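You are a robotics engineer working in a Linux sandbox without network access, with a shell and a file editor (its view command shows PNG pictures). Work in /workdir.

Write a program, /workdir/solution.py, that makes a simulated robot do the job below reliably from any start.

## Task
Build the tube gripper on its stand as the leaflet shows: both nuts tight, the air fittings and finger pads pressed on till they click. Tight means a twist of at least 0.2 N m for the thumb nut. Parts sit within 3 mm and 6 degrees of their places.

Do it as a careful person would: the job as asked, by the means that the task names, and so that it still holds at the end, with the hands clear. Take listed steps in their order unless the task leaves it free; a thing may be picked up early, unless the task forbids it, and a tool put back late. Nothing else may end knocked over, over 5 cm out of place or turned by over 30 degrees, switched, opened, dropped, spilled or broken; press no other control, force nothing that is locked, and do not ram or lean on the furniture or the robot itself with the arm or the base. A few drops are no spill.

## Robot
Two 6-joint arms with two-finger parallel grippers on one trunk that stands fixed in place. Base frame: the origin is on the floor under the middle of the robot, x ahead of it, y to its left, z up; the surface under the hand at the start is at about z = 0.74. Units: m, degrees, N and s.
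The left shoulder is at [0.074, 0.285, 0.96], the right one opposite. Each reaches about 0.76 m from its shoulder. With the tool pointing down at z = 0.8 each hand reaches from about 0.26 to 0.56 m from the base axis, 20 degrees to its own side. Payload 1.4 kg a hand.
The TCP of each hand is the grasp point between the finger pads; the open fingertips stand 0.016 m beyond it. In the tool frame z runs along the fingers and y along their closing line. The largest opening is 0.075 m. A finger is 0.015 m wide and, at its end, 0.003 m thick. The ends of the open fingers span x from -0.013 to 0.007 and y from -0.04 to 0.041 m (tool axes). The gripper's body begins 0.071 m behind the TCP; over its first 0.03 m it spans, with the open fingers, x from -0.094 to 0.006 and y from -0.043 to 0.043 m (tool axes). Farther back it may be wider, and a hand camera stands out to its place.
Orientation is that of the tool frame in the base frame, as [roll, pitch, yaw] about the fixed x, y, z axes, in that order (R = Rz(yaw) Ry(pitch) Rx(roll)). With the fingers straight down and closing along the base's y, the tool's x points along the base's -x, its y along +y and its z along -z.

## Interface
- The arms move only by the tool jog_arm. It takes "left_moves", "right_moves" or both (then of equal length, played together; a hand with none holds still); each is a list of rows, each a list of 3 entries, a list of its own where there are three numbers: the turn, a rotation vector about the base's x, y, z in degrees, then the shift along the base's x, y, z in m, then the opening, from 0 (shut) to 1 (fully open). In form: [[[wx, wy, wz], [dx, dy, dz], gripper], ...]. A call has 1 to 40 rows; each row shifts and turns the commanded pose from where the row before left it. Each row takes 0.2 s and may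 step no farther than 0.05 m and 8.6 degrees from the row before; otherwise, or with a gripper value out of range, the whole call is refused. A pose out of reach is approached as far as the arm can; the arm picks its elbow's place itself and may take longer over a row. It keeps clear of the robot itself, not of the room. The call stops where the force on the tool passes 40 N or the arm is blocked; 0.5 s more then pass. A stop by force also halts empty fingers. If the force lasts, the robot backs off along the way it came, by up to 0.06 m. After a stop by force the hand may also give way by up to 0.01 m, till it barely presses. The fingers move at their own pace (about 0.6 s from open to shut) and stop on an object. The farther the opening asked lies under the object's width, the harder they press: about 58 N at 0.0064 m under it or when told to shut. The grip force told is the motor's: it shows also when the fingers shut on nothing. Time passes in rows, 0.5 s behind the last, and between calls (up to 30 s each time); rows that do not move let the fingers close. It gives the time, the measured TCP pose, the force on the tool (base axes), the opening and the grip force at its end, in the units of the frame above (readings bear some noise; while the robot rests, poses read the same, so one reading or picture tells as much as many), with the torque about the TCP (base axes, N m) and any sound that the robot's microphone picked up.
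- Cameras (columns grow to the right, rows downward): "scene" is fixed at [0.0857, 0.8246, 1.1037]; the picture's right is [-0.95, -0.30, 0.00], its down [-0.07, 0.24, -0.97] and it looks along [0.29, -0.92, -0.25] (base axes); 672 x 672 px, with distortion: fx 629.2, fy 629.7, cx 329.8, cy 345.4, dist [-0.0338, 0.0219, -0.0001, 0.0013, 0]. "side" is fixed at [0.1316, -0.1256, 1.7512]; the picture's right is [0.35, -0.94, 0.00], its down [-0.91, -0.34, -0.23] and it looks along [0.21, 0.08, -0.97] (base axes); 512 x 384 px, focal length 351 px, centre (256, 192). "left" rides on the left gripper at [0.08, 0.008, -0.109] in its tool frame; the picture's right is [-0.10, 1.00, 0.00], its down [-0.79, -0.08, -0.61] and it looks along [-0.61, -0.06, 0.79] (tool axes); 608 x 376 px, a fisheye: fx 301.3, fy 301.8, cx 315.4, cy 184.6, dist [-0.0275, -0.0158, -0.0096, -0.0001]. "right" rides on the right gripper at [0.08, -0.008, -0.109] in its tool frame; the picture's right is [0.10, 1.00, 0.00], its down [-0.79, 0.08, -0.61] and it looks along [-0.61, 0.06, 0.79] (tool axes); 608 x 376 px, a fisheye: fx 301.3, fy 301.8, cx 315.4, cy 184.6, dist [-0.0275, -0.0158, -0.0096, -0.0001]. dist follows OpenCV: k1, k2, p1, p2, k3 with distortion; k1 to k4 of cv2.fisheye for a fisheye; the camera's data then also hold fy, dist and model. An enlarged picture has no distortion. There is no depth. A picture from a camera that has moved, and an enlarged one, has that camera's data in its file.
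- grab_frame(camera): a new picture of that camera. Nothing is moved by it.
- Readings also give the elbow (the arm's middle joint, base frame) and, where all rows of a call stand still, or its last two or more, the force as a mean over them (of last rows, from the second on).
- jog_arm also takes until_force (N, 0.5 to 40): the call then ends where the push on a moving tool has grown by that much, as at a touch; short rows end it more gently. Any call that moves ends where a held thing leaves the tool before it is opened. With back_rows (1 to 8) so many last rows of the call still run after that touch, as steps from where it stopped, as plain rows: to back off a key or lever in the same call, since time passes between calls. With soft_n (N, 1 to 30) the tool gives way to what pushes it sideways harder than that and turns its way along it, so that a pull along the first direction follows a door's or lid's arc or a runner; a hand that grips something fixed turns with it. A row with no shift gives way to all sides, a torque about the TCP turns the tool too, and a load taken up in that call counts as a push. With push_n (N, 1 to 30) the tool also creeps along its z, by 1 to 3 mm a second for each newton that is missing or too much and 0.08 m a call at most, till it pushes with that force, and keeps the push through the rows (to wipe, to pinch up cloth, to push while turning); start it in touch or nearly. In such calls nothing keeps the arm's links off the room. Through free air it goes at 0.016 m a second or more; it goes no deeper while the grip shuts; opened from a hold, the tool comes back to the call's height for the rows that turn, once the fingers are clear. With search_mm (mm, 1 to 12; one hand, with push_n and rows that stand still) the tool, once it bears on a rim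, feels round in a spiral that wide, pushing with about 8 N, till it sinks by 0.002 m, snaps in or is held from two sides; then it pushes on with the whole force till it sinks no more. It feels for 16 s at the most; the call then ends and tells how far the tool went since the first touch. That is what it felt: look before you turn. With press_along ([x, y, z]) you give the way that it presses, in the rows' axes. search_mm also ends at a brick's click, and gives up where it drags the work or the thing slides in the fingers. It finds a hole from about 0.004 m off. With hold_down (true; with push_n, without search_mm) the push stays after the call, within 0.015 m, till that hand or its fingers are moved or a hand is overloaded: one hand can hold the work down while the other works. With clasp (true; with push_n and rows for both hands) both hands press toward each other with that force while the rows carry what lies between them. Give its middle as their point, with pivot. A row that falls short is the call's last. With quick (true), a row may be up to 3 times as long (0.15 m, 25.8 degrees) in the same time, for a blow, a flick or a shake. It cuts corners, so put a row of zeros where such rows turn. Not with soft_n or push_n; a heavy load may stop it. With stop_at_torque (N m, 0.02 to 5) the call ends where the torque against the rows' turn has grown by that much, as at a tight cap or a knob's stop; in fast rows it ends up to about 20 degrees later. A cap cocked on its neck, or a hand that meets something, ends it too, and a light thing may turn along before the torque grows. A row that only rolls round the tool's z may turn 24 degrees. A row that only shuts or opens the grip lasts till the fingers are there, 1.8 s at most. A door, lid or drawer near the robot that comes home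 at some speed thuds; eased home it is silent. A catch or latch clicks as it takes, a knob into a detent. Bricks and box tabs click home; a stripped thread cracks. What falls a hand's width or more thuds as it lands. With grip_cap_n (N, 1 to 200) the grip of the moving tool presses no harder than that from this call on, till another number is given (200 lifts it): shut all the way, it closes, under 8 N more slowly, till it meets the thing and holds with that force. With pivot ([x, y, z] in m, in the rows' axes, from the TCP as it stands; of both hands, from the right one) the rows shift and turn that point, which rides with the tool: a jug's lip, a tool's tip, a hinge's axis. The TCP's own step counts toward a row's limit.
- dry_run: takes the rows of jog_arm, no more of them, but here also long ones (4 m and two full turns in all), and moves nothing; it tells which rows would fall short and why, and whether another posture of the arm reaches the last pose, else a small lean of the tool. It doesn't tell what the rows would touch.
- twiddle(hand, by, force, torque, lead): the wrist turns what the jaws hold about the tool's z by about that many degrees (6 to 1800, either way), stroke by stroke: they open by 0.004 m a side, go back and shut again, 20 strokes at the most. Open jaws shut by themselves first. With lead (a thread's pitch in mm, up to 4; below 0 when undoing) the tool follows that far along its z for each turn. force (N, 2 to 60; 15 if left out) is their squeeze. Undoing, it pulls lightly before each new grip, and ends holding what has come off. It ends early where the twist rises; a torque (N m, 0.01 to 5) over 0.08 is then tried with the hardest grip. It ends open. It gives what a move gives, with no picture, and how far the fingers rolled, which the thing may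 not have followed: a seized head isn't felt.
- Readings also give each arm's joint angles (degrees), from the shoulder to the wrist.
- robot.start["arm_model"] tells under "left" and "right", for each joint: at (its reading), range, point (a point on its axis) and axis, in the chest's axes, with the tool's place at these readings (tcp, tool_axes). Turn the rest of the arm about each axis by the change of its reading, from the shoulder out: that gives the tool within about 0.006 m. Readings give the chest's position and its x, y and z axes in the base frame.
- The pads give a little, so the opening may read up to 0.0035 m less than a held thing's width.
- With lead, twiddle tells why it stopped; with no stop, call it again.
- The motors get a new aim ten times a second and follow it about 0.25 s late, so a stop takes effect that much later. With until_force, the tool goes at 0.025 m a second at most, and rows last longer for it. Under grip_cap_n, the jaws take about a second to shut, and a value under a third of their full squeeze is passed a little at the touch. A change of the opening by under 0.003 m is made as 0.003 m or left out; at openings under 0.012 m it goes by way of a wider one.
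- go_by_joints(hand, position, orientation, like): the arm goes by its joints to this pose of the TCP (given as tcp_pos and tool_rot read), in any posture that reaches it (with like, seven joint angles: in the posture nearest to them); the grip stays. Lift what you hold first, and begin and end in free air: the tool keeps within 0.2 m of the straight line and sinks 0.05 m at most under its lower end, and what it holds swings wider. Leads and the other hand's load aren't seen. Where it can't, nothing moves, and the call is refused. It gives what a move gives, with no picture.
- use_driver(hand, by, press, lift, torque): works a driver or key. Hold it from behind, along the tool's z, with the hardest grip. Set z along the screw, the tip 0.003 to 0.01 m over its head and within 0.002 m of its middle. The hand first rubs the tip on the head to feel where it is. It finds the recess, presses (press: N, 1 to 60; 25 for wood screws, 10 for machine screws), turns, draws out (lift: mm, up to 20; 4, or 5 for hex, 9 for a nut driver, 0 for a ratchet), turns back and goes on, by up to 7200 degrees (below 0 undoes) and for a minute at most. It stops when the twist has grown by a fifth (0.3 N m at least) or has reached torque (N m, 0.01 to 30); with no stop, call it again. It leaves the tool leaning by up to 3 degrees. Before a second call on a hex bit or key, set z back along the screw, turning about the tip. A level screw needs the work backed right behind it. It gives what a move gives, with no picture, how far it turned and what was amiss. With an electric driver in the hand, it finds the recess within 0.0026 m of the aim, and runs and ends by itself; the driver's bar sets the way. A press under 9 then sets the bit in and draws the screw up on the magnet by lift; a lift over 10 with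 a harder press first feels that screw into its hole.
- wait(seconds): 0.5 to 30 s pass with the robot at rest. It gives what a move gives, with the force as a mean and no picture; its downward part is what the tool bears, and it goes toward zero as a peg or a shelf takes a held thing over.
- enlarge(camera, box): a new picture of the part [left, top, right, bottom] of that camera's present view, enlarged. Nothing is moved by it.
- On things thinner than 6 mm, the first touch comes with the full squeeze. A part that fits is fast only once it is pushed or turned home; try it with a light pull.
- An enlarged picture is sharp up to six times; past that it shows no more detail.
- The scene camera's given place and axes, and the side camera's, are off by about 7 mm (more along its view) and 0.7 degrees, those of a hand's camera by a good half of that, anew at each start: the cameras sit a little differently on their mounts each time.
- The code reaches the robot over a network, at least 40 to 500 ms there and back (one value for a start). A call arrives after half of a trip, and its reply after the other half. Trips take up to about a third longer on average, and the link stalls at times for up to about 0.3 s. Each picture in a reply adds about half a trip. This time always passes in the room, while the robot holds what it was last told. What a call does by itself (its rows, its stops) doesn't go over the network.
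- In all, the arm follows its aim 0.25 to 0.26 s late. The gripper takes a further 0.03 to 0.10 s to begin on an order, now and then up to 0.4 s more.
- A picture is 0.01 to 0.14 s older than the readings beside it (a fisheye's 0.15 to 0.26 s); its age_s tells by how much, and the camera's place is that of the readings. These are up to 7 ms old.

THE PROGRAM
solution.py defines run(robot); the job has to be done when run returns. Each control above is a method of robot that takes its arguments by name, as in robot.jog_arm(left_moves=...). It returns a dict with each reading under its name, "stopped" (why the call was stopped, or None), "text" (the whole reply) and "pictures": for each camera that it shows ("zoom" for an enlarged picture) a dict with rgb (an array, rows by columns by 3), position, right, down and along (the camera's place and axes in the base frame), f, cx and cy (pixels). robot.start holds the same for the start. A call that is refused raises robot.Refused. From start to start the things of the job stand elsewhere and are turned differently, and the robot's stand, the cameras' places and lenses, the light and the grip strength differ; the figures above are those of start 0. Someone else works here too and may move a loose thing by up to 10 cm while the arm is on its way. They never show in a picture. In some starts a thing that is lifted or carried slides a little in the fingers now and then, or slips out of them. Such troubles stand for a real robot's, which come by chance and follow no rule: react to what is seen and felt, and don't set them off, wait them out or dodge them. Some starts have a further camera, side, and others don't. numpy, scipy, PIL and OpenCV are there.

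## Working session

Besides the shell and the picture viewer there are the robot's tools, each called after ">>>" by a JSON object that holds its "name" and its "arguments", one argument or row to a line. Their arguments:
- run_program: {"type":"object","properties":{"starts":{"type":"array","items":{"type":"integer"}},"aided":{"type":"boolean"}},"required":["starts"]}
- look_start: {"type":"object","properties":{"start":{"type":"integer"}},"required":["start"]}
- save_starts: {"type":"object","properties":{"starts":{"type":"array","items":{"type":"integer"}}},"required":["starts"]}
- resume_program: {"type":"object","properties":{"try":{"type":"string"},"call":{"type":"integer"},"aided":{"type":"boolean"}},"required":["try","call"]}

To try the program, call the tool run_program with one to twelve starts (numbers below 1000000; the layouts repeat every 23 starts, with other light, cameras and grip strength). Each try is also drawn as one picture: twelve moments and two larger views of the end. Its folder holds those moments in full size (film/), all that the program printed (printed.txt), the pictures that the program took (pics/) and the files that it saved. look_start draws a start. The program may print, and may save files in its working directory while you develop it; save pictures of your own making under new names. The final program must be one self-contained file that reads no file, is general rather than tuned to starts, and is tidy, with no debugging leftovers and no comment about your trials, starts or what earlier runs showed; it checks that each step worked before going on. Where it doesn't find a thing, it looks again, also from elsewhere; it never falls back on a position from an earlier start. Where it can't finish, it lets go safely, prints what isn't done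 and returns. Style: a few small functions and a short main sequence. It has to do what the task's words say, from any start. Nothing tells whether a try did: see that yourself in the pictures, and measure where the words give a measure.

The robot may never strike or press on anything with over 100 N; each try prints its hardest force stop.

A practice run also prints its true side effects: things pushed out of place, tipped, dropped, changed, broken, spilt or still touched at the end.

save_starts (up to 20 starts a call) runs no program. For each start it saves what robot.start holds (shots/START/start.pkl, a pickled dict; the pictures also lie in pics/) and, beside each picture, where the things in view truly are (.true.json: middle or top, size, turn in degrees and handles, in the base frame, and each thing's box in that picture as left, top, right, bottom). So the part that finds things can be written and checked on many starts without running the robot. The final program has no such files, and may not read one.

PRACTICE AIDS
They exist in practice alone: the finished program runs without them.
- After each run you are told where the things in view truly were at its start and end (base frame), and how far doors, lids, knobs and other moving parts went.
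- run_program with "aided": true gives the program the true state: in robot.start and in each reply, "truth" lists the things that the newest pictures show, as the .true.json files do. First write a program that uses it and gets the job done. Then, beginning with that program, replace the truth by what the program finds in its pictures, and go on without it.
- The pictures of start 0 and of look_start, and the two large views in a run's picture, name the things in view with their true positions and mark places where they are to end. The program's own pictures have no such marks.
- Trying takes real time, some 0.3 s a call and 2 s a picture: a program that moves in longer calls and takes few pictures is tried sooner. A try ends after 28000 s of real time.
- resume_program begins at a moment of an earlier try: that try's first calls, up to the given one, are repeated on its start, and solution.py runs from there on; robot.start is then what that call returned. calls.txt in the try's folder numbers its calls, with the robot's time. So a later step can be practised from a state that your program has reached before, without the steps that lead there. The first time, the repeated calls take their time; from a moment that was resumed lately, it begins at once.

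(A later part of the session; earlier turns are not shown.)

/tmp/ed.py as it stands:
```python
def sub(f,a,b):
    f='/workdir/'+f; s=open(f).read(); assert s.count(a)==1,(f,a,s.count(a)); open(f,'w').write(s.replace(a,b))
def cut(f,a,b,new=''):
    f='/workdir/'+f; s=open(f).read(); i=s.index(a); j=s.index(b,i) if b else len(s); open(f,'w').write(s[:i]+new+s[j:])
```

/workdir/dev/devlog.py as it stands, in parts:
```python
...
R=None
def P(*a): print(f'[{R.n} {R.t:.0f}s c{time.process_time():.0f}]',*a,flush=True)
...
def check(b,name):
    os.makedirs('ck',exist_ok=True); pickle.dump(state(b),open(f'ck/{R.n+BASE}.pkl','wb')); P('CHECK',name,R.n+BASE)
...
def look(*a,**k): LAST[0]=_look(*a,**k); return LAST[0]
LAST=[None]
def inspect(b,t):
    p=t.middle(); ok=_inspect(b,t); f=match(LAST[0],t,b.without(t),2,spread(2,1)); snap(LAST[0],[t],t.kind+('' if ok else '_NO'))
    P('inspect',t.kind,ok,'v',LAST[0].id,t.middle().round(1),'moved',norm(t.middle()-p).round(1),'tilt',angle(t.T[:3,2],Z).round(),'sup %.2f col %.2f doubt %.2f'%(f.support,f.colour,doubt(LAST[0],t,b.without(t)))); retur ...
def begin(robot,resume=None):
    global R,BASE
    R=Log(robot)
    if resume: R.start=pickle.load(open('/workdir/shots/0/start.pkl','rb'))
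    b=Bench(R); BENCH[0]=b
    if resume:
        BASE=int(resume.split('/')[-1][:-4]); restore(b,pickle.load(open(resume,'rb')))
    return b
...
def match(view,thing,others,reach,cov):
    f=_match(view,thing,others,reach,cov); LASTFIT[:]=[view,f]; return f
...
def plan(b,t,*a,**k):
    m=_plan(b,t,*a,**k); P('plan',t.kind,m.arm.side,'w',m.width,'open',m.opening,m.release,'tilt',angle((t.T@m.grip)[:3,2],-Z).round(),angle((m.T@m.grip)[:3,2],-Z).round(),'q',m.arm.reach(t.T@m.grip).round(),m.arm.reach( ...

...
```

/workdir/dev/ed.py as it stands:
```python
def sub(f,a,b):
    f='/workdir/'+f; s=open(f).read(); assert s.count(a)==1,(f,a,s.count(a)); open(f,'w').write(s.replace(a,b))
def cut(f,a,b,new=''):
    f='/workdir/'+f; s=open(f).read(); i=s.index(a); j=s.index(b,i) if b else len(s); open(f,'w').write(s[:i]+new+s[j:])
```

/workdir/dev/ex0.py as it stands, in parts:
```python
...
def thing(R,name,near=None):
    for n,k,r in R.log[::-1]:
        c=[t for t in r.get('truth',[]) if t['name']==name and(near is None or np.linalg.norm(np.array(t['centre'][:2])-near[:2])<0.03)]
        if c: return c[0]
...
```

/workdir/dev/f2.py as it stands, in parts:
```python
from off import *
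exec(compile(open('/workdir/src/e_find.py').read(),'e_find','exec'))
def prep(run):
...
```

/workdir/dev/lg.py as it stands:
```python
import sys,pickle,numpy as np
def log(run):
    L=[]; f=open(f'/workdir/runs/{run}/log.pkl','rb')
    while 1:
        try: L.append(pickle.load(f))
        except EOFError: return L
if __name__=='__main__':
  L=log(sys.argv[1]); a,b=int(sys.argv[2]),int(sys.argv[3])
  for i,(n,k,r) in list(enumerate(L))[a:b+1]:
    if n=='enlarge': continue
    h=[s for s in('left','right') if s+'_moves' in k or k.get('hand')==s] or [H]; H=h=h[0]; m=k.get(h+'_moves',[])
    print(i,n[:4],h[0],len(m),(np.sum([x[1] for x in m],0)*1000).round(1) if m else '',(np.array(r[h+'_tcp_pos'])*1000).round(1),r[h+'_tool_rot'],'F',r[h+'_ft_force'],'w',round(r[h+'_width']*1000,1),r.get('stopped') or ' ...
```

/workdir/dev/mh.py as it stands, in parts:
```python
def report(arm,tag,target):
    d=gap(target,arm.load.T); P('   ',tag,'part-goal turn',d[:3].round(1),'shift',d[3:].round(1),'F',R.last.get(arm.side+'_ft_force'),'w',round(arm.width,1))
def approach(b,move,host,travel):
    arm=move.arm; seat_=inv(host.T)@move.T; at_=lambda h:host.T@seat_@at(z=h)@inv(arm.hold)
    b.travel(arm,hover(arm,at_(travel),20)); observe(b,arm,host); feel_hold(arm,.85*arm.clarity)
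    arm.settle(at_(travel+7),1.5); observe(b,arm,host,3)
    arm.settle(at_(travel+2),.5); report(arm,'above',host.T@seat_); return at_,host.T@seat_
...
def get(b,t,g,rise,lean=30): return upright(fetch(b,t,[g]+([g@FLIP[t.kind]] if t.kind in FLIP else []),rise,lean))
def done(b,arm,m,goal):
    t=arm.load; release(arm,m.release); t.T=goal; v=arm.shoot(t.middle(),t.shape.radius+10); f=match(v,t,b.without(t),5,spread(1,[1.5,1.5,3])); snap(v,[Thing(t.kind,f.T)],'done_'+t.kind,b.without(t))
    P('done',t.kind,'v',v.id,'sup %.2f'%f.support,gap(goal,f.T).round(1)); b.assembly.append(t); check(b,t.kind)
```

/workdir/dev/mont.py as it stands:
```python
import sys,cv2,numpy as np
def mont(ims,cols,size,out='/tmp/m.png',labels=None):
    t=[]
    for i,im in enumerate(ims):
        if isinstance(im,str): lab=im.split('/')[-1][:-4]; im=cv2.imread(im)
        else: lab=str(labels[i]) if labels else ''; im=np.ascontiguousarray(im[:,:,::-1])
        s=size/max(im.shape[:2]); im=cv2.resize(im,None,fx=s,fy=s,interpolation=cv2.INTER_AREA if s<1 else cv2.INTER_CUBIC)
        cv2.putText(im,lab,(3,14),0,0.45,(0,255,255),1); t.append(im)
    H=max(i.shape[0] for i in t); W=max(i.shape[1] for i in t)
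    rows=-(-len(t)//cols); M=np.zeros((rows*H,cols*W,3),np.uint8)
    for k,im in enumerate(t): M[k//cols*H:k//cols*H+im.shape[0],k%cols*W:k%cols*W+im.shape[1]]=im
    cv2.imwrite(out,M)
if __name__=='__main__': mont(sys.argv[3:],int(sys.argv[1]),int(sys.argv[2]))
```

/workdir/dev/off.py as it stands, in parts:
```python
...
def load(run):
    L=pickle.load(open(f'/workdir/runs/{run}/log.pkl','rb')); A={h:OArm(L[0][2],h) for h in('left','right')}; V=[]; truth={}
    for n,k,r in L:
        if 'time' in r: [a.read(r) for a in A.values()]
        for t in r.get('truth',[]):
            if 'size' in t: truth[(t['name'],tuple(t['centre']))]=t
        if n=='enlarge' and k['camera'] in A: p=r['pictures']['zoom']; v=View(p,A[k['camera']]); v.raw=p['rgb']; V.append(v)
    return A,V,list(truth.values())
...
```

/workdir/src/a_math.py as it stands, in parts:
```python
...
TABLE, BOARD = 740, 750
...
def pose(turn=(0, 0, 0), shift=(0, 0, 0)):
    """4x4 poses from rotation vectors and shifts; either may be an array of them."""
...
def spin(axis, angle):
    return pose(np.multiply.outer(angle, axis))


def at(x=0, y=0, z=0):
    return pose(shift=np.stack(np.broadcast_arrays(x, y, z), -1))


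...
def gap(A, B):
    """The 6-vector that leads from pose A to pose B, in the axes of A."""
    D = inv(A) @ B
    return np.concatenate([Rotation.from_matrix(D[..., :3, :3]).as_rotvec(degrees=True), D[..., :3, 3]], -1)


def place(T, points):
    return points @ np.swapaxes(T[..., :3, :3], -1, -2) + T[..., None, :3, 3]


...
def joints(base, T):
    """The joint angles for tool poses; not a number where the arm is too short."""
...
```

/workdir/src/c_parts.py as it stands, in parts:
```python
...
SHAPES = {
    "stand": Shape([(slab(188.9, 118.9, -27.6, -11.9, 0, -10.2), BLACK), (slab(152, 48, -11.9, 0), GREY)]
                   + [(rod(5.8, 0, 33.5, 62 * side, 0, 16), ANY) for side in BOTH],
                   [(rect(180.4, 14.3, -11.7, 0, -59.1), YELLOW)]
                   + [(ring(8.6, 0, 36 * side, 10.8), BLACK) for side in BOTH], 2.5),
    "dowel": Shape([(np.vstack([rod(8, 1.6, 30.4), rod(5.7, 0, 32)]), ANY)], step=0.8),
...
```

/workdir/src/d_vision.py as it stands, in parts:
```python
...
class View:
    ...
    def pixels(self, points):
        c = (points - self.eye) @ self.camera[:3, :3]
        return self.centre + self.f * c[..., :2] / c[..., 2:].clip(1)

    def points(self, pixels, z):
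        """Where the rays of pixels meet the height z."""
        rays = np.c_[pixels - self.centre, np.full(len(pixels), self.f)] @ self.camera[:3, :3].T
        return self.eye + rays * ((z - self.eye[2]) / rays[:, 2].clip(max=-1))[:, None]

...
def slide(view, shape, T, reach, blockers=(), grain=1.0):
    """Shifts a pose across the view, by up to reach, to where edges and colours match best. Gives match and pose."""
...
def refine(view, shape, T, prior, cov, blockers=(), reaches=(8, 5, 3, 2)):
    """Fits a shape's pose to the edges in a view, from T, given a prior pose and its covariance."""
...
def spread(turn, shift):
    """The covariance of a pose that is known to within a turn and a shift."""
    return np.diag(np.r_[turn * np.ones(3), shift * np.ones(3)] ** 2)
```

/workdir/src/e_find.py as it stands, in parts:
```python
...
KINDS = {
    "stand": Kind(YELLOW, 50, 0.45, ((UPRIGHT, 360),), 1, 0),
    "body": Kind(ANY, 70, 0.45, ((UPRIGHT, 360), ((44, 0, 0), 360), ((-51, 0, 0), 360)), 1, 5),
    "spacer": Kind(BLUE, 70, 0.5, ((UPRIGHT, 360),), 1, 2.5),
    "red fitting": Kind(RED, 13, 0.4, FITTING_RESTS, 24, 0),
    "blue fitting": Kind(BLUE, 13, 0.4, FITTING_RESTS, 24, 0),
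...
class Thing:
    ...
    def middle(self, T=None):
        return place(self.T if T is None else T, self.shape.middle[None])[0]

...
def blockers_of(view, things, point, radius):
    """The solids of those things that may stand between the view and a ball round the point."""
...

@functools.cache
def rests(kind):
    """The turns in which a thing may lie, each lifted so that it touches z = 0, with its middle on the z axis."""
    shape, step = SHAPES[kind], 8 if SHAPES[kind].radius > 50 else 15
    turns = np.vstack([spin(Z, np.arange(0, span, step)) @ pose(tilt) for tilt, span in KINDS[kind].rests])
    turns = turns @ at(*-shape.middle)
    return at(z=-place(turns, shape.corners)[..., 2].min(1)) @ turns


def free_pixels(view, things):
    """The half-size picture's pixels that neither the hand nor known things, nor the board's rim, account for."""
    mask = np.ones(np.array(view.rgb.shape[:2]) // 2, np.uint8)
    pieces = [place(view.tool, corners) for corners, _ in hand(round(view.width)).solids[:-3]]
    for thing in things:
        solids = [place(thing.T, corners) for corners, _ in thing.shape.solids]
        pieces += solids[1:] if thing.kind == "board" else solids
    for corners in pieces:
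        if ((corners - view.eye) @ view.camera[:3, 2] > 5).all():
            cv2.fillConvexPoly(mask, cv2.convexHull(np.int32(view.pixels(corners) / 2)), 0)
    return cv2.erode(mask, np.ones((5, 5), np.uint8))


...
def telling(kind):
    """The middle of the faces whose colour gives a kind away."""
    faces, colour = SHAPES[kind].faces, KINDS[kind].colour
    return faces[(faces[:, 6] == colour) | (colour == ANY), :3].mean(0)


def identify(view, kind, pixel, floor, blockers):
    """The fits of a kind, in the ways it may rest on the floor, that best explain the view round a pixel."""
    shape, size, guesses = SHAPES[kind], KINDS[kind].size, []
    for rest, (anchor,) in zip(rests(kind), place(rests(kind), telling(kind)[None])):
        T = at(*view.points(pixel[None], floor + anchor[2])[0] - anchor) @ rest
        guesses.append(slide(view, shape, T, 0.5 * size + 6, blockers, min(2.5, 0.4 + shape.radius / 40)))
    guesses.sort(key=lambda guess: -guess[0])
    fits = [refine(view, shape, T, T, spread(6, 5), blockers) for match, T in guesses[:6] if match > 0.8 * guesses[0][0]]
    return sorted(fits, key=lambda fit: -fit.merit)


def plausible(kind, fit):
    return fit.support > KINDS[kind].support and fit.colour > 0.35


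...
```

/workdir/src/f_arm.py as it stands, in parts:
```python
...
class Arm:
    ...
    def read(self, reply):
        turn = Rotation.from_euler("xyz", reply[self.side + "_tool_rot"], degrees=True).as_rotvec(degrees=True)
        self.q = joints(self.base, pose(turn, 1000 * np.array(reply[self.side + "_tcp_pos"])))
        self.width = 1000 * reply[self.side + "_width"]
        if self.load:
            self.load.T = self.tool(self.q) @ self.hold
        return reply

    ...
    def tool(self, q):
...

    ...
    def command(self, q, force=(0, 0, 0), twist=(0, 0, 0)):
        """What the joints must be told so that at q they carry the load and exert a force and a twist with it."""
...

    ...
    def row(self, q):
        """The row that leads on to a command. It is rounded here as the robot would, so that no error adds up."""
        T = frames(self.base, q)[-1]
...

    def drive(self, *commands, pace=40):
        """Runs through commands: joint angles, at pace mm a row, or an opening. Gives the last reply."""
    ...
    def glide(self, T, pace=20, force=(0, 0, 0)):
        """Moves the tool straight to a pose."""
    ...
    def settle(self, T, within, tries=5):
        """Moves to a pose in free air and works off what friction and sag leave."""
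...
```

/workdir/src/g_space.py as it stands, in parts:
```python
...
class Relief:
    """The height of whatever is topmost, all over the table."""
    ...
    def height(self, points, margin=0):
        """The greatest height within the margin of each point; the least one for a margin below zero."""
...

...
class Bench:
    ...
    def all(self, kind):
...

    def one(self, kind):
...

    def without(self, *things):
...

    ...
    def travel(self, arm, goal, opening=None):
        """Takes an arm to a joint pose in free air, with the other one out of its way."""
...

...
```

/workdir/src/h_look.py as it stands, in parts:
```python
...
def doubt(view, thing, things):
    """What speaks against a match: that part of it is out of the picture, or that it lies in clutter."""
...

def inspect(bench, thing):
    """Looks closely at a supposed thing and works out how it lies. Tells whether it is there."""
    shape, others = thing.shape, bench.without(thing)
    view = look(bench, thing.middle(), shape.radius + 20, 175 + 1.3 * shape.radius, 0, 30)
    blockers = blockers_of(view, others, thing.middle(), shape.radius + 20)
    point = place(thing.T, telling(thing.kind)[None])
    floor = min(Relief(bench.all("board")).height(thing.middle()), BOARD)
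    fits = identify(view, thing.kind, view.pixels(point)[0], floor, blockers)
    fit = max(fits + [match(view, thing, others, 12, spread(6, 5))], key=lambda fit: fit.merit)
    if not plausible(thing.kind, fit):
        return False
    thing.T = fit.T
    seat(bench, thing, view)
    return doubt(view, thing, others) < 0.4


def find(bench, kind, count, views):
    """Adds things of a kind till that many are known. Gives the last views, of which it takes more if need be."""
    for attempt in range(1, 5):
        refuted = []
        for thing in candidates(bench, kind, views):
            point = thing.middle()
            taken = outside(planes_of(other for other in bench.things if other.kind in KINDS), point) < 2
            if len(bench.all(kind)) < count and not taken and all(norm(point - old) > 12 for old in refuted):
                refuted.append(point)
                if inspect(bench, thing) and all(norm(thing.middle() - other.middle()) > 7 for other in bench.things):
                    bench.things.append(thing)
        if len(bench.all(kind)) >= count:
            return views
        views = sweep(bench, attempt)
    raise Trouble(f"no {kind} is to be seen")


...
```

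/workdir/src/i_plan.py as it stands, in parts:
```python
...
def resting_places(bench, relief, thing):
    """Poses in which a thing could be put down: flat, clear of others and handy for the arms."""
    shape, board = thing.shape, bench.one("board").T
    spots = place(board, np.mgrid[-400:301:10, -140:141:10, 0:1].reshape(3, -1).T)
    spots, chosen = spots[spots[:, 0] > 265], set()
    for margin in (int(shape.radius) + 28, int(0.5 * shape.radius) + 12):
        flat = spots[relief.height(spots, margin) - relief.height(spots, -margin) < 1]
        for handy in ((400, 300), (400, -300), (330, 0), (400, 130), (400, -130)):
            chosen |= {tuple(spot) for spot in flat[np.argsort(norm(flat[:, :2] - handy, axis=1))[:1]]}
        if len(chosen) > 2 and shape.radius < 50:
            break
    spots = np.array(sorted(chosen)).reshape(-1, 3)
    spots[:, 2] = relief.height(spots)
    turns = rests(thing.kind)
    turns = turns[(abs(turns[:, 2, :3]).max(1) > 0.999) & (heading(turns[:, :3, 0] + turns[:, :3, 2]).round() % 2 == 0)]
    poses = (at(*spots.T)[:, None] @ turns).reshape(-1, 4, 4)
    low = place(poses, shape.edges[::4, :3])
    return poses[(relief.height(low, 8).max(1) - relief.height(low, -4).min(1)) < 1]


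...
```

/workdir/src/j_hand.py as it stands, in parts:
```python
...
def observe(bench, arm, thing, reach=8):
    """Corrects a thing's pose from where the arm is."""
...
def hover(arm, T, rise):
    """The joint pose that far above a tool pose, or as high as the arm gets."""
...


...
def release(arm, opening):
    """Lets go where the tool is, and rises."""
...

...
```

>>> {"name": "resume_program", "arguments": {
  "try": "025_start0",
  "call": 517
}}

```text
start 0: the program ran to its end; ended at 682 s after 26 calls; force stops 1, the hardest at 40 N; side effects: none; picture: runs/026_start0/film.png
truly, at the start (base frame, m): gripper stand middle [0.416, 0.0, 0.782], turned -89.0 degrees; spacer plate middle [0.238, 0.156, 0.756], turned -87.0 degrees; gripper body middle [0.406, 0.265, 0.81], turned -9.0 degrees; dowel pin middle [0.244, -0.126, 0.766], turned -75.0 degrees; jaw sensor middle [0.427, -0.135, 0.772], turned -89.0 degrees; gripper finger middle [0.456, -0.218, 0.767], turned 114.0 degrees; dowel pin middle [0.472, -0.125, 0.766], turned -111.0 degrees; jaw sensor middle [0.428, -0.18, 0.772], turned -89.0 degrees; gripper finger middle [0.246, -0.181, 0.767], turned 126.0 degrees; thumb nut middle [0.562, -0.2, 0.752], turned 111.0 degrees; red air fitting middle [0.518, 0.017, 0.757], turned -127.0 degrees; finger pad middle [0.319, -0.224, 0.758], turned 30.0 degrees; thumb nut middle [0.552, -0.259, 0.758], turned 7.0 degrees; blue air fitting middle [0.508, -0.107, 0.757], turned -63.0 degrees; finger pad middle [0.268, -0.01, 0.758], turned 122.0 degrees; beige kit board middle [0.391, 0.0, 0.752], turned -89.0 degrees
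truly, at the end (base frame, m): gripper stand middle [0.416, 0.0, 0.782], turned -89.0 degrees; spacer plate middle [0.426, 0.0, 0.787], turned -89.0 degrees; gripper body middle [0.421, 0.0, 0.853], turned -89.0 degrees; dowel pin middle [0.468, -0.008, 0.785], turned -28.0 degrees; jaw sensor middle [0.458, -0.016, 0.845], turned -90.0 degrees; gripper finger middle [0.427, -0.018, 0.886], turned 90.0 degrees; dowel pin middle [0.437, 0.036, 0.785], turned -94.0 degrees; jaw sensor middle [0.428, -0.18, 0.772], turned -89.0 degrees; gripper finger middle [0.246, -0.181, 0.767], turned 126.0 degrees; thumb nut middle [0.563, -0.2, 0.752], turned 114.0 degrees; red air fitting middle [0.386, 0.016, 0.849], turned 140.0 degrees; finger pad middle [0.32, -0.224, 0.758], turned 26.0 degrees; thumb nut middle [0.427, -0.062, 0.814], turned -132.0 degrees; blue air fitting middle [0.509, -0.106, 0.758], turned 17.0 degrees; finger pad middle [0.27, -0.009, 0.758], turned 121.0 degrees; beige kit board middle [0.391, 0.0, 0.752], turned -89.0 degrees
truly, parts that move: brown mailer left front ear turns from 90 (shut) to 0 (open) degrees: -0 at the start, -0 to -0 on the way, -0 at the end; brown mailer left inner wall turns from 90 (shut) to 0 (open) degrees: 0 at the start, 0 to 0 on the way, 0 at the end; brown mailer left wall top turns from 90 (shut) to 0 (open) degrees: 0 at the start, 0 to 0 on the way, 0 at the end
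[0 641s c1] plan red fitting right w 13.3 open 29.3 29.3 tilt 0.0 0.0 q [ 50.  41.  74.  63.  -1. -99.] [ 50.  41.  75.  62.  -1. -99.] final
[4 655s c2]   observe body v 1 sup 0.69 col 0.93 turn [ 0.1  0.1 -0.3] shift [ 0.3 -1.  -0.7] sd [0.09 0.09 0.1  0.13 0.11 0.26]
[15 668s c2] CHECK held 532
[16 669s c2]     3 part-goal turn [ 0.   0.1 -0. ] shift [-0.7  0.7  4. ] F [2.7, 6.1, 7.1] w 13.3
[16 669s c2] lag [-1.2  0.9  1.4 -0.4  2.1 -0.2]
[17 670s c2]     6 part-goal turn [ 0. -0.  0.] shift [-0.4  0.   3.6] F [-7.3, -2.9, 4.7] w 13.3
[17 670s c2] lag [-1.2  1.9  1.6 -1.1  2.  -0.2]
[18 671s c2]     9 part-goal turn [0.1 0.1 0.1] shift [-0.6  0.4  2.4] F [-7.7, -2.9, 7.0] w 13.3
[18 671s c2] lag [-1.2  3.1  1.4 -1.2  2.  -0.2]
[19 672s c2]     0 part-goal turn [ 0.1 -0.   0. ] shift [ 0.4 -0.1  4.8] F [-2.9, 0.7, 0.5] w 13.3
[20 674s c2]     12 part-goal turn [0.2 0.1 0.1] shift [-0.4  0.6  1.7] F [-5.0, 0.3, 10.4] w 13.3
[20 674s c2] lag [-1.2  3.9  1.7 -1.8  2.  -0.2]
[21 675s c2]     15 part-goal turn [0.2 0.1 0.1] shift [-0.7  0.6  1. ] F [-2.6, 4.0, 13.4] w 13.3
[21 675s c2] lag [-1.3  4.8  2.1 -2.5  2.  -0.2]
[22 676s c2]     18 part-goal turn [ 0.1 -0.   0.1] shift [-0.6  0.9 -0.4] F [-0.5, 5.5, 17.7] w 13.3
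[22 676s c2] lag [-1.2  5.5  2.7 -3.2  2.1 -0.1]
[23 677s c2]     0 part-goal turn [0.2 0.1 0.2] shift [0.1 0.5 3.3] F [6.6, 11.5, 2.7] w 13.3
[24 679s c2]    > heard: snap
[24 679s c2]    > stops so far: 1, the hardest at 40 N
[24 679s c2]    > stopped in row 6 (right hand): the force on the tool passed its limit at 40 N (the readings are from after the stop); the commanded pose is now the measured one
[24 679s c2] TROUBLE the right arm stopped: stopped in row 6 (right hand): the force on the tool passed its limit at 40 N (the readings are from after the stop); the commanded pose is now the measured one
[25 681s c2]    > stops so far: 1, the hardest at 40 N
[26 682s c2]    > stops so far: 1, the hardest at 40 N
```

View /tmp/m.png

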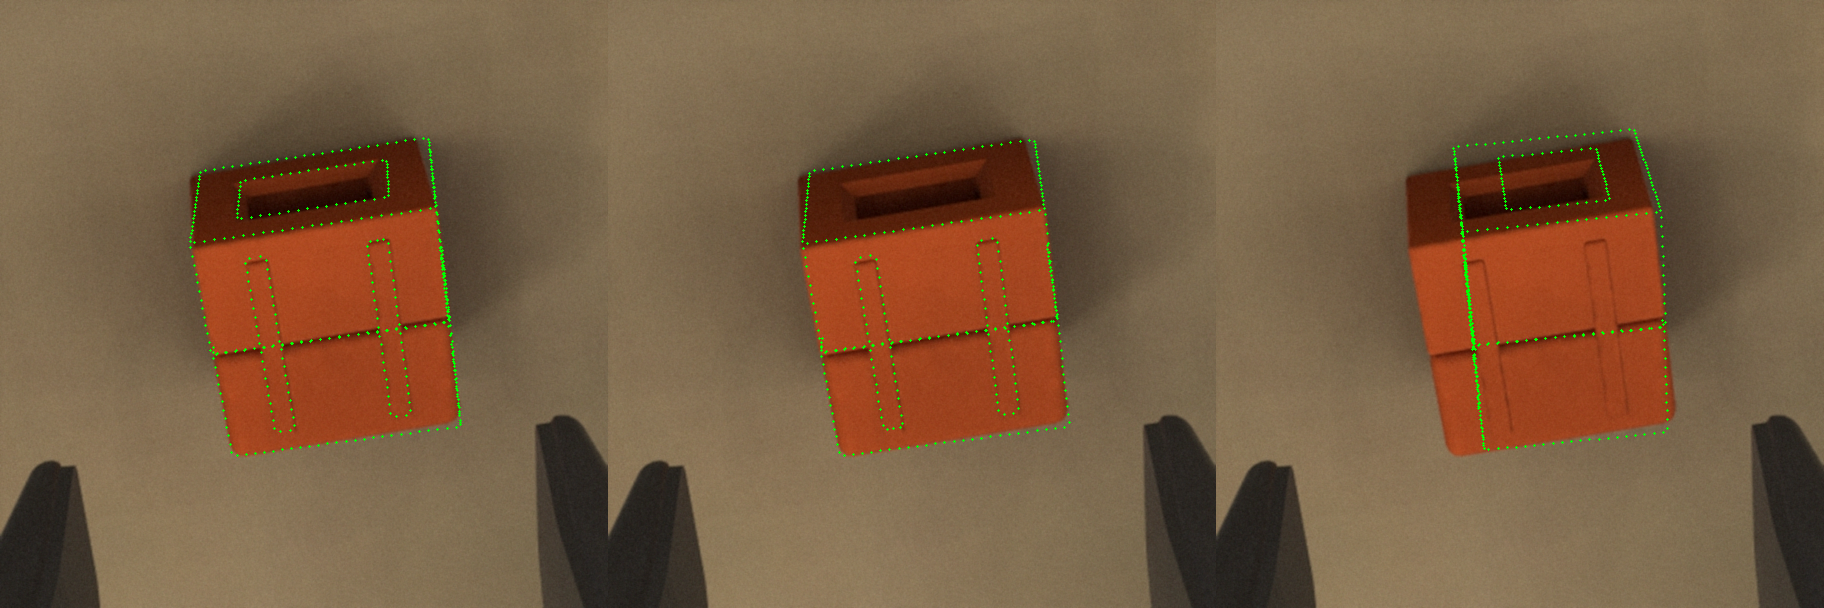

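```bash
cd /workdir && python dev/lg.py 026_start0 1 16; python - <<'E'
exec(open('/workdir/dev/p1.py').read().split("if __name__")[0])
sys.path.insert(0,'/workdir/dev'); from lg import log
for ck in ('025_start0/ck/359','025_start0/ck/397','025_start0/ck/517','026_start0/ck/532'):
    S=pickle.load(open(f'/workdir/runs/{ck}.pkl','rb'))
    for a in S['arms']: print(ck,a['side'],(joints(a['base'],a['told'])-a['q']).round(1),a['bias'].round(1),a['q'].round())
L=log('026_start0'); print(L[1][2]['text'][-700:]); print(L[2][2]['text'][-700:])
E
```

```text
1 jog_ l 26 [-170.2  464.4   84.1] [ 203.4  471.  1007.4] [179.5, 12.2, -130.6] F [0.2, 0.0, -0.7] w 29.2  
2 jog_ r 25 [180.2 492.7 -95.4] [382.5  22.6 912.1] [-177.6, 1.2, -31.3] F [3.8, 3.4, 0.6] w 29.0  
3 wait r 0  [382.3  22.8 911.8] [-177.7, 1.2, -31.2] F [0.4, -0.8, -0.6] w 29.0  
5 jog_ r 14 [  0.9  -0.1 -21.7] [382.   25.3 893. ] [178.3, 2.6, -135.8] F [-9.5, -8.9, -2.3] w 29.0  
6 jog_ r 1 [ 1.3 -2.2 -1.7] [382.6  25.2 893.5] [178.2, 2.8, -136.1] F [-0.5, 1.7, 1.5] w 29.0  
7 jog_ r 1 [ 0.8 -2.1 -2.1] [382.1  25.  892.9] [177.9, 2.5, -136.1] F [-11.0, -8.1, -1.9] w 29.0  
8 jog_ r 1 [ 1.2 -1.9 -1.5] [383.   25.7 892.4] [178.0, 2.7, -136.4] F [0.2, 3.6, 2.0] w 28.8  
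9 jog_ r 1 [ 0.5 -2.5 -1.2] [382.9  24.8 892.5] [178.0, 2.4, -136.3] F [-5.1, -0.5, 0.7] w 28.8  
10 jog_ r 1 [ 0.5 -1.8 -1.2] [383.5  25.  891.8] [178.2, 2.6, -136.2] F [5.1, 10.5, 5.2] w 28.8  
11 jog_ r 2 [ -0.2  -0.2 -20. ] [380.8  26.3 875. ] [178.0, 2.8, -136.0] F [-1.6, 2.6, 2.8] w 28.8  
12 jog_ r 1 [ 2.2 -3.  -3.2] [381.2  24.8 870.9] [178.3, 2.2, -136.0] F [-8.2, -2.9, 0.8] w 28.8  
13 jog_ r 1 [ 2.  -1.7  0. ] [383.   23.5 867.4] [178.2, 1.8, -136.1] F [-11.5, -7.6, -0.6] w 28.8  
14 jog_ r 1 [ 0.6 -0.6  2.8] [383.8  23.8 867.6] [178.3, 1.9, -136.2] F [-3.5, 1.2, 0.8] w 28.8  
15 jog_ r 1 [0 0 0] [385.4  20.9 867.2] [178.9, 1.8, -136.4] F [-0.4, 2.8, 1.9] w 13.6  
16 jog_ r 1 [-0.2 -0.3 -9.1] [386.1  21.5 866.2] [178.8, 1.9, -136.4] F [2.7, 6.1, 7.1] w 13.3  
025_start0/ck/359 left [ 0.3 -0.   0.1 -0.1  0.3  0.2] [0. 0. 0. 0. 0. 0.] [ 50. -12. 108.  72.  -0.  -0.]
025_start0/ck/359 right [ 0.1  0.6 -0.8  0.8  0.   0.1] [0. 0. 0. 0. 0. 0.] [35. 49. 48. 70.  4. 35.]
025_start0/ck/397 left [ 0.3 -0.   0.1 -0.1  0.3  0.2] [0. 0. 0. 0. 0. 0.] [ 50. -12. 108.  72.  -0.  -0.]
025_start0/ck/397 right [-0.1  0.2 -0.6  0.2 -0.  -0. ] [0. 0. 0. 0. 0. 0.] [38. 38. 60. 68.  8. 38.]
025_start0/ck/517 left [ 0.  -0.4 -0.2  0.1 -0.  -0. ] [0. 0. 0. 0. 0. 0.] [-64.  38.  88.  58. -49.  84.]
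025_start0/ck/517 right [ 0.1 -0.2  0.1 -0.1 -0.2  0.2] [0. 0. 0. 0. 0. 0.] [-50. -12. 108.  72.   0.  -0.]
026_start0/ck/532 left [ 0.4 -0.1 -0.1  0.4  0.4 -0.2] [0. 0. 0. 0. 0. 0.] [ 50. -12. 108.  72.  -0.   0.]
026_start0/ck/532 right [-1.2  0.2  0.8  0.2  1.9 -0.2] [-1.4  0.8  0.5  0.3  2.3 -0.2] [44. 57. 46. 76. -1.  1.]
 [179.5, 12.2, -130.6]
left_ft_force: [0.2, 0.0, -0.7]
left_wrist_torque: [0.02, 0.01, -0.08]
left_width: 0.0292
left_grasp_force: 0.0
left_joint angles: [-49.6, -12.0, 0.0, 108.2, 71.6, 90.5, -0.2]
left_elbow: [0.0369, 0.2731, 1.218]
right_tcp_pos: [0.2011, -0.4703, 1.0068]
right_tool_rot: [-179.9, 11.8, 130.0]
right_ft_force: [0.2, -0.6, -0.2]
right_wrist_torque: [-0.01, 0.01, -0.01]
right_width: 0.04
right_grasp_force: 0.1
right_joint angles: [-50.3, -12.0, 0.0, 108.3, 72.0, 90.1, -0.2]
right_elbow: [0.0379, -0.2729, 1.2179]
left joints allow a turn about the tool's z of: [130.0, -130.0]
chest position: [0.0001, -0.0, 0.9602]
chest axes: [[1.0, 0.0, 0.0], [0.0, 1.0, 0.0], [0.0, 0.0, 1.0]]
ool_rot: [179.5, 12.2, -130.6]
left_ft_force: [1.5, 0.7, 0.5]
left_wrist_torque: [0.05, 0.02, -0.05]
left_width: 0.0292
left_grasp_force: 0.1
left_joint angles: [-49.6, -12.0, 0.0, 108.2, 71.6, 90.4, -0.2]
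left_elbow: [0.0369, 0.2731, 1.218]
right_tcp_pos: [0.3825, 0.0226, 0.9121]
right_tool_rot: [-177.6, 1.2, -31.3]
right_ft_force: [3.8, 3.4, 0.6]
right_wrist_torque: [-0.07, -0.02, -0.11]
right_width: 0.029
right_grasp_force: 0.0
right_joint angles: [49.9, 39.2, 0.0, 67.3, 71.4, 88.4, -98.7]
right_elbow: [0.18, -0.157, 1.1649]
right joints allow a turn about the tool's z of: [220.0, -10.0]
chest position: [0.0001, -0.0, 0.9602]
chest axes: [[1.0, 0.0, 0.0], [0.0, 1.0, 0.0], [0.0, 0.0, 1.0]]
```

```bash
cd /workdir
python - <<'E'
exec(open('/workdir/dev/ed.py').read())
cut('src/e_find.py','@functools.cache\ndef rests','def free_pixels','''@functools.cache
def rests(kind):
    """For each way in which a thing may lie, its poses by heading: touching z = 0, with its middle on the z axis."""
    shape, step = SHAPES[kind], 8 if SHAPES[kind].radius > 50 else 15
    ways = [spin(Z, np.arange(0, span, step)) @ pose(tilt) @ at(*-shape.middle) for tilt, span in KINDS[kind].rests]
    return [at(z=-place(turns, shape.corners)[..., 2].min(1)) @ turns for turns in ways]


def alike(shape, A, B):
    """Whether two poses are turned the same, but for the shape's symmetry."""
    a, b = ((shape.corners - shape.middle) @ T[:3, :3].T for T in (A, B))
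    return norm(a[:, None] - b, axis=2).min(1).max() < 0.18 * shape.radius


''')
cut('src/e_find.py','def identify','def plausible','''def identify(view, kind, pixel, floor, blockers):
    """The fits of a kind, in the ways it may rest on the floor, that best explain the view round a pixel."""
    shape, guesses = SHAPES[kind], []
    reach, grain = 0.5 * KINDS[kind].size + 6, min(2.5, 0.4 + shape.radius / 40)
    for turns in rests(kind):
        anchors = place(turns, telling(kind)[None])[:, 0]
        poses = at(*(view.points(pixel[None], floor + anchors[0, 2]) - anchors).T) @ turns
        guesses += sorted((slide(view, shape, T, reach, blockers, grain) for T in poses), key=lambda pair: -pair[0])[:4]
    guesses.sort(key=lambda guess: -guess[0])
    fits = [refine(view, shape, T, T, spread(6, 5), blockers) for match, T in guesses if match > 0.8 * guesses[0][0]]
    return sorted(fits, key=lambda fit: -fit.merit)


''')
sub('src/i_plan.py','turns = rests(thing.kind)','turns = np.vstack(rests(thing.kind))')
cut('src/h_look.py','def inspect','def find(','''def inspect(bench, thing):
    """Looks closely at a supposed thing, from more sides till it is clear how it lies. Tells whether it is there."""
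    shape, kind, others = thing.shape, thing.kind, bench.without(thing)
    floor, views, poses = min(Relief(bench.all("board")).height(thing.middle()), BOARD), [], [thing.T]
    for azimuth, slant in ((0, 30), (70, 45), (-70, 45)):
        view = look(bench, thing.middle(), shape.radius + 20, 165 + 1.3 * shape.radius, azimuth, slant)
        views.append(view)
        blockers = blockers_of(view, others, thing.middle(), shape.radius + 20)
        pixel = view.pixels(place(thing.T, telling(kind)[None]))[0]
        poses += [fit.T for fit in identify(view, kind, pixel, floor, blockers)[:6]]
        table = [[match(view, Thing(kind, T), others, 5, spread(4, 4)) for view in views] for T in poses]
        merits = [sum(fit.merit for fit in row) for row in table]
        best = max(table[np.argmax(merits)], key=lambda fit: fit.support)
        if not plausible(kind, best):
            return False
        thing.T = best.T
        seat(bench, thing, views[[fit is best for fit in table[np.argmax(merits)]].index(True)])
        rivals = [merit for merit, row in zip(merits, table) if not alike(shape, row[0].T, best.T)]
        if max(merits) > max(rivals, default=0) + 0.2 * best.merit:
            break
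    return min(doubt(view, thing, others) for view in views) < 0.4


''')
E
cat > dev/m6.py <<'E'
def tz(name,near):
    R.grab_frame(camera='scene'); c=[np.array(t['centre'])*1000 for t in R.last['truth'] if t['name']==name and 'centre' in t]
    c=[x for x in c if norm(x-near)<30]; P('      TRUE',c)
def run(robot):
    b=begin(robot,'/workdir/runs/025_start0/ck/517.pkl')
    body=b.one('body'); b.one('red fitting').T=body.T@at(-16,-40,41)
    for kind,name,i,rel,tr in(('pad','finger pad',0,at(18,0,110),10),('blue fitting','blue air fitting',0,at(16,-40,36),12)):
      try:
        t=b.all(kind)[i]; inspect(b,t); m=get(b,t,body.T@rel,tr+20,40); arm=m.arm; at_,goal=approach(b,m,body,tr+2); check(b,'above'); tz(name,t.middle())
        arm.glide(at_(tr-6),3,-2*Z); report(arm,'down',goal); tz(name,t.middle())
        h=gap(goal,t.T)[5]
        for d in (X,-X,Y,-Y): arm.glide(at(*8*d)@at_(h),4); report(arm,d,goal)
        arm.glide(at_(h))
        if kind=='pad':
          for F in (3,6,9,12,15,18,21,24):
            arm.drive(arm.command(arm.goal,-F*Z),pace=4); report(arm,F,goal)
            if 'heard' in R.last['text']: break
          tz(name,t.middle()); arm.glide(at_(0)); report(arm,0,goal)
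        done(b,arm,m,goal); tz(name,t.middle())
        if kind!='pad':
          t.T=goal@at(z=5); b.assembly.remove(t); m=plan(b,t,[goal],20,10); arm=m.arm; b.assembly.append(t)
          b.travel(arm,hover(arm,t.T@m.grip,40),m.opening); observe(b,arm,body)
          T=t.T@m.grip; arm.settle(at(z=20)@T,1.5); arm.settle(T,1,3); arm.drive(0); arm.load=t; arm.hold=inv(arm.tool(arm.q))@t.T; check(b,'held')
          for F in (6,10,13,16,19,22,25,28,31):
            arm.drive(arm.command(arm.goal,-F*Z),pace=4); report(arm,F,goal)
            if 'heard' in R.last['text']: break
          arm.glide(at(z=-5)@T); report(arm,0,goal); done(b,arm,m,goal)
      except Trouble as e:
        P('TROUBLE',e); release(arm,40)
E
./build.sh dev/devlog.py dev/mh.py dev/m6.py
```

```text
(no output)
```

>>> {"name": "resume_program", "arguments": {
  "try": "025_start0",
  "call": 517,
  "aided": true
}}

```text
start 0: the program ran to its end; ended at 747 s after 66 calls; force stops 0; side effects: none; picture: runs/027_start0/film.png
truly, at the start (base frame, m): gripper stand middle [0.416, 0.0, 0.782], turned -89.0 degrees; spacer plate middle [0.238, 0.156, 0.756], turned -87.0 degrees; gripper body middle [0.406, 0.265, 0.81], turned -9.0 degrees; dowel pin middle [0.244, -0.126, 0.766], turned -75.0 degrees; jaw sensor middle [0.427, -0.135, 0.772], turned -89.0 degrees; gripper finger middle [0.456, -0.218, 0.767], turned 114.0 degrees; dowel pin middle [0.472, -0.125, 0.766], turned -111.0 degrees; jaw sensor middle [0.428, -0.18, 0.772], turned -89.0 degrees; gripper finger middle [0.246, -0.181, 0.767], turned 126.0 degrees; thumb nut middle [0.562, -0.2, 0.752], turned 111.0 degrees; red air fitting middle [0.518, 0.017, 0.757], turned -127.0 degrees; finger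 pad middle [0.319, -0.224, 0.758], turned 30.0 degrees; thumb nut middle [0.552, -0.259, 0.758], turned 7.0 degrees; blue air fitting middle [0.508, -0.107, 0.757], turned -63.0 degrees; finger pad middle [0.268, -0.01, 0.758], turned 122.0 degrees; beige kit board middle [0.391, 0.0, 0.752], turned -89.0 degrees
truly, at the end (base frame, m): gripper stand middle [0.416, 0.0, 0.782], turned -89.0 degrees; spacer plate middle [0.426, 0.0, 0.787], turned -89.0 degrees; gripper body middle [0.42, 0.0, 0.853], turned -89.0 degrees; dowel pin middle [0.468, -0.008, 0.785], turned -28.0 degrees; jaw sensor middle [0.457, -0.016, 0.845], turned -90.0 degrees; gripper finger middle [0.426, -0.018, 0.886], turned 91.0 degrees; jaw sensor middle [0.428, -0.18, 0.772], turned -89.0 degrees; gripper finger middle [0.246, -0.181, 0.767], turned 126.0 degrees; thumb nut middle [0.563, -0.2, 0.752], turned 114.0 degrees; red air fitting middle [0.386, 0.015, 0.853], turned 138.0 degrees; finger pad middle [0.32, -0.224, 0.758], turned 26.0 degrees; thumb nut middle [0.427, -0.062, 0.814], turned -132.0 degrees; blue air fitting middle [0.509, -0.106, 0.758], turned 17.0 degrees; finger pad middle [0.427, -0.018, 0.913], turned -90.0 degrees; beige kit board middle [0.391, 0.0, 0.752], turned -89.0 degrees; sample label middle [0.486, -0.385, 0.815], turned -90.0 degrees
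truly, parts that move: brown mailer left front ear turns from 90 (shut) to 0 (open) degrees: -0 at the start, -0 to -0 on the way, -0 at the end; brown mailer left inner wall turns from 90 (shut) to 0 (open) degrees: 0 at the start, 0 to 0 on the way, 0 at the end
p 0.88 col 1.00 turn [ 0.3 -1.1  0.3] shift [-1.2  1.4 -0.2] sd [0.15 0.24 0.41 0.29 0.05 0.07]
[25 695s c7]   feel_hold pad v 5 sup 0.79 col 0.95 turn [ 0.1 -0.8 -0.7] shift [-1.1 -0.1  1.8] sd [0.19 0.13 0.52 0.18 0.06 0.06]
[28 702s c7]   observe body v 6 sup 0.59 col 0.86 turn [-0.   0.1 -0.4] shift [ 0.6 -0.2 -0.7] sd [0.09 0.14 0.19 0.22 0.13 0.1 ]
[30 704s c7]   feel_hold pad v 7 sup 0.73 col 0.97 turn [-0.3  0.7  0.6] shift [-0.5  0.2  0.8] sd [0.2  0.15 0.6  0.19 0.07 0.07]
[35 708s c7]   observe body v 8 sup 0.59 col 0.95 turn [-0.1  0.  -0.1] shift [ 0.  -0.1  0.1] sd [0.08 0.16 0.19 0.21 0.11 0.09]
[41 714s c7]     above part-goal turn [-0. -0. -0.] shift [-0.4 -0.3 13.4] F [1.5, 0.6, 0.1] w 19.1
[41 714s c7] CHECK above 558
[42 714s c7]    > taken
[42 714s c7]       TRUE [array([428., -19., 926.])]
[43 716s c7]     down part-goal turn [-0.3 -0.4  0.2] shift [-0.4  0.1  8.8] F [-1.3, -0.3, 3.5] w 19.1
[44 716s c7]    > taken
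[44 716s c7]       TRUE [array([427., -19., 922.])]
[45 718s c8]     [1. 0. 0.] part-goal turn [ 1.2 -0.1  0.6] shift [ 0.2 -1.4  9.2] F [-4.2, -0.4, 0.2] w 19.1
[46 719s c8]     [-1. -0. -0.] part-goal turn [-0.8 -0.3  0.2] shift [ 0.2  5.4 10.7] F [3.6, 0.0, 0.3] w 19.1
[47 720s c8]     [0. 1. 0.] part-goal turn [ 0.2 -0.1 -0. ] shift [5.4 2.7 9.7] F [-3.4, -2.2, 1.1] w 19.1
[48 722s c8]     [-0. -1. -0.] part-goal turn [-0.8 -0.5  1. ] shift [-2.5  2.  10.1] F [-0.6, 2.5, -1.1] w 19.1
[50 724s c8]     3 part-goal turn [ 0.  -0.2  0.1] shift [-0.6  1.4  8.2] F [-1.9, 1.3, 1.3] w 19.1
[51 726s c8]     6 part-goal turn [ 0.2  1.  -0.5] shift [-0.9  1.2  0.7] F [2.0, 1.9, 4.8] w 19.1
[52 728s c8]     9 part-goal turn [ 0.5  1.1 -0.8] shift [-1.1  0.8 -0.4] F [-0.3, 1.5, 6.8] w 19.1
[53 730s c8]     12 part-goal turn [ 0.5  1.5 -0.7] shift [-1.8  1.1 -1.7] F [-0.1, 2.4, 9.1] w 19.1
[54 731s c8]    > heard: snap
[54 731s c8]     15 part-goal turn [ 0.8  1.6 -0.9] shift [-1.7  1.2 -3.4] F [3.4, 3.8, 12.2] w 19.1
[55 731s c8]    > taken
[55 731s c8]       TRUE [array([426., -18., 913.])]
[56 733s c8]     0 part-goal turn [ 0.   0.5 -0.3] shift [-0.4  0.3  1.4] F [3.9, 0.5, 1.7] w 19.1
[60 737s c8] done pad v 9 sup 0.80 [ 0.1 -0.4 -0.1 -0.8  0.9  0.9]
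[60 737s c8] CHECK pad 577
[61 737s c8]    > taken
[61 737s c8]       TRUE [array([427., -18., 913.])]
[64 743s c8] inspect blue fitting True v 10 [ 500.8 -109.5  757. ] moved 1.6 tilt 90.0 sup 0.75 col 0.74 doubt 0.16
[64 743s c9] TROUBLE no grip gets the blue fitting to its place
```

```bash
cd /workdir && cut -c1-200 runs/027_start0/printed.txt | head -8; rm -f /tmp/m.png; python dev/mont.py 5 380 runs/027_start0/s/*
```

```text
[11 672s c6] inspect pad True v 3 [261.1 -11.9 758.3] moved 3.4 tilt 92.0 sup 0.72 col 0.96 doubt 0.17
[11 672s c7] plan pad right w 20 open 36.0 36.0 tilt 17.0 75.0 q [ 39.  34. 117.  26. -19.  92.] [ 18.  23. 117. -11. -68. -38.] final
[15 685s c7]   observe pad v 4 sup 0.88 col 1.00 turn [ 0.3 -1.1  0.3] shift [-1.2  1.4 -0.2] sd [0.15 0.24 0.41 0.29 0.05 0.07]
[25 695s c7]   feel_hold pad v 5 sup 0.79 col 0.95 turn [ 0.1 -0.8 -0.7] shift [-1.1 -0.1  1.8] sd [0.19 0.13 0.52 0.18 0.06 0.06]
[28 702s c7]   observe body v 6 sup 0.59 col 0.86 turn [-0.   0.1 -0.4] shift [ 0.6 -0.2 -0.7] sd [0.09 0.14 0.19 0.22 0.13 0.1 ]
[30 704s c7]   feel_hold pad v 7 sup 0.73 col 0.97 turn [-0.3  0.7  0.6] shift [-0.5  0.2  0.8] sd [0.2  0.15 0.6  0.19 0.07 0.07]
[35 708s c7]   observe body v 8 sup 0.59 col 0.95 turn [-0.1  0.  -0.1] shift [ 0.  -0.1  0.1] sd [0.08 0.16 0.19 0.21 0.11 0.09]
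[41 714s c7]     above part-goal turn [-0. -0. -0.] shift [-0.4 -0.3 13.4] F [1.5, 0.6, 0.1] w 19.1
```

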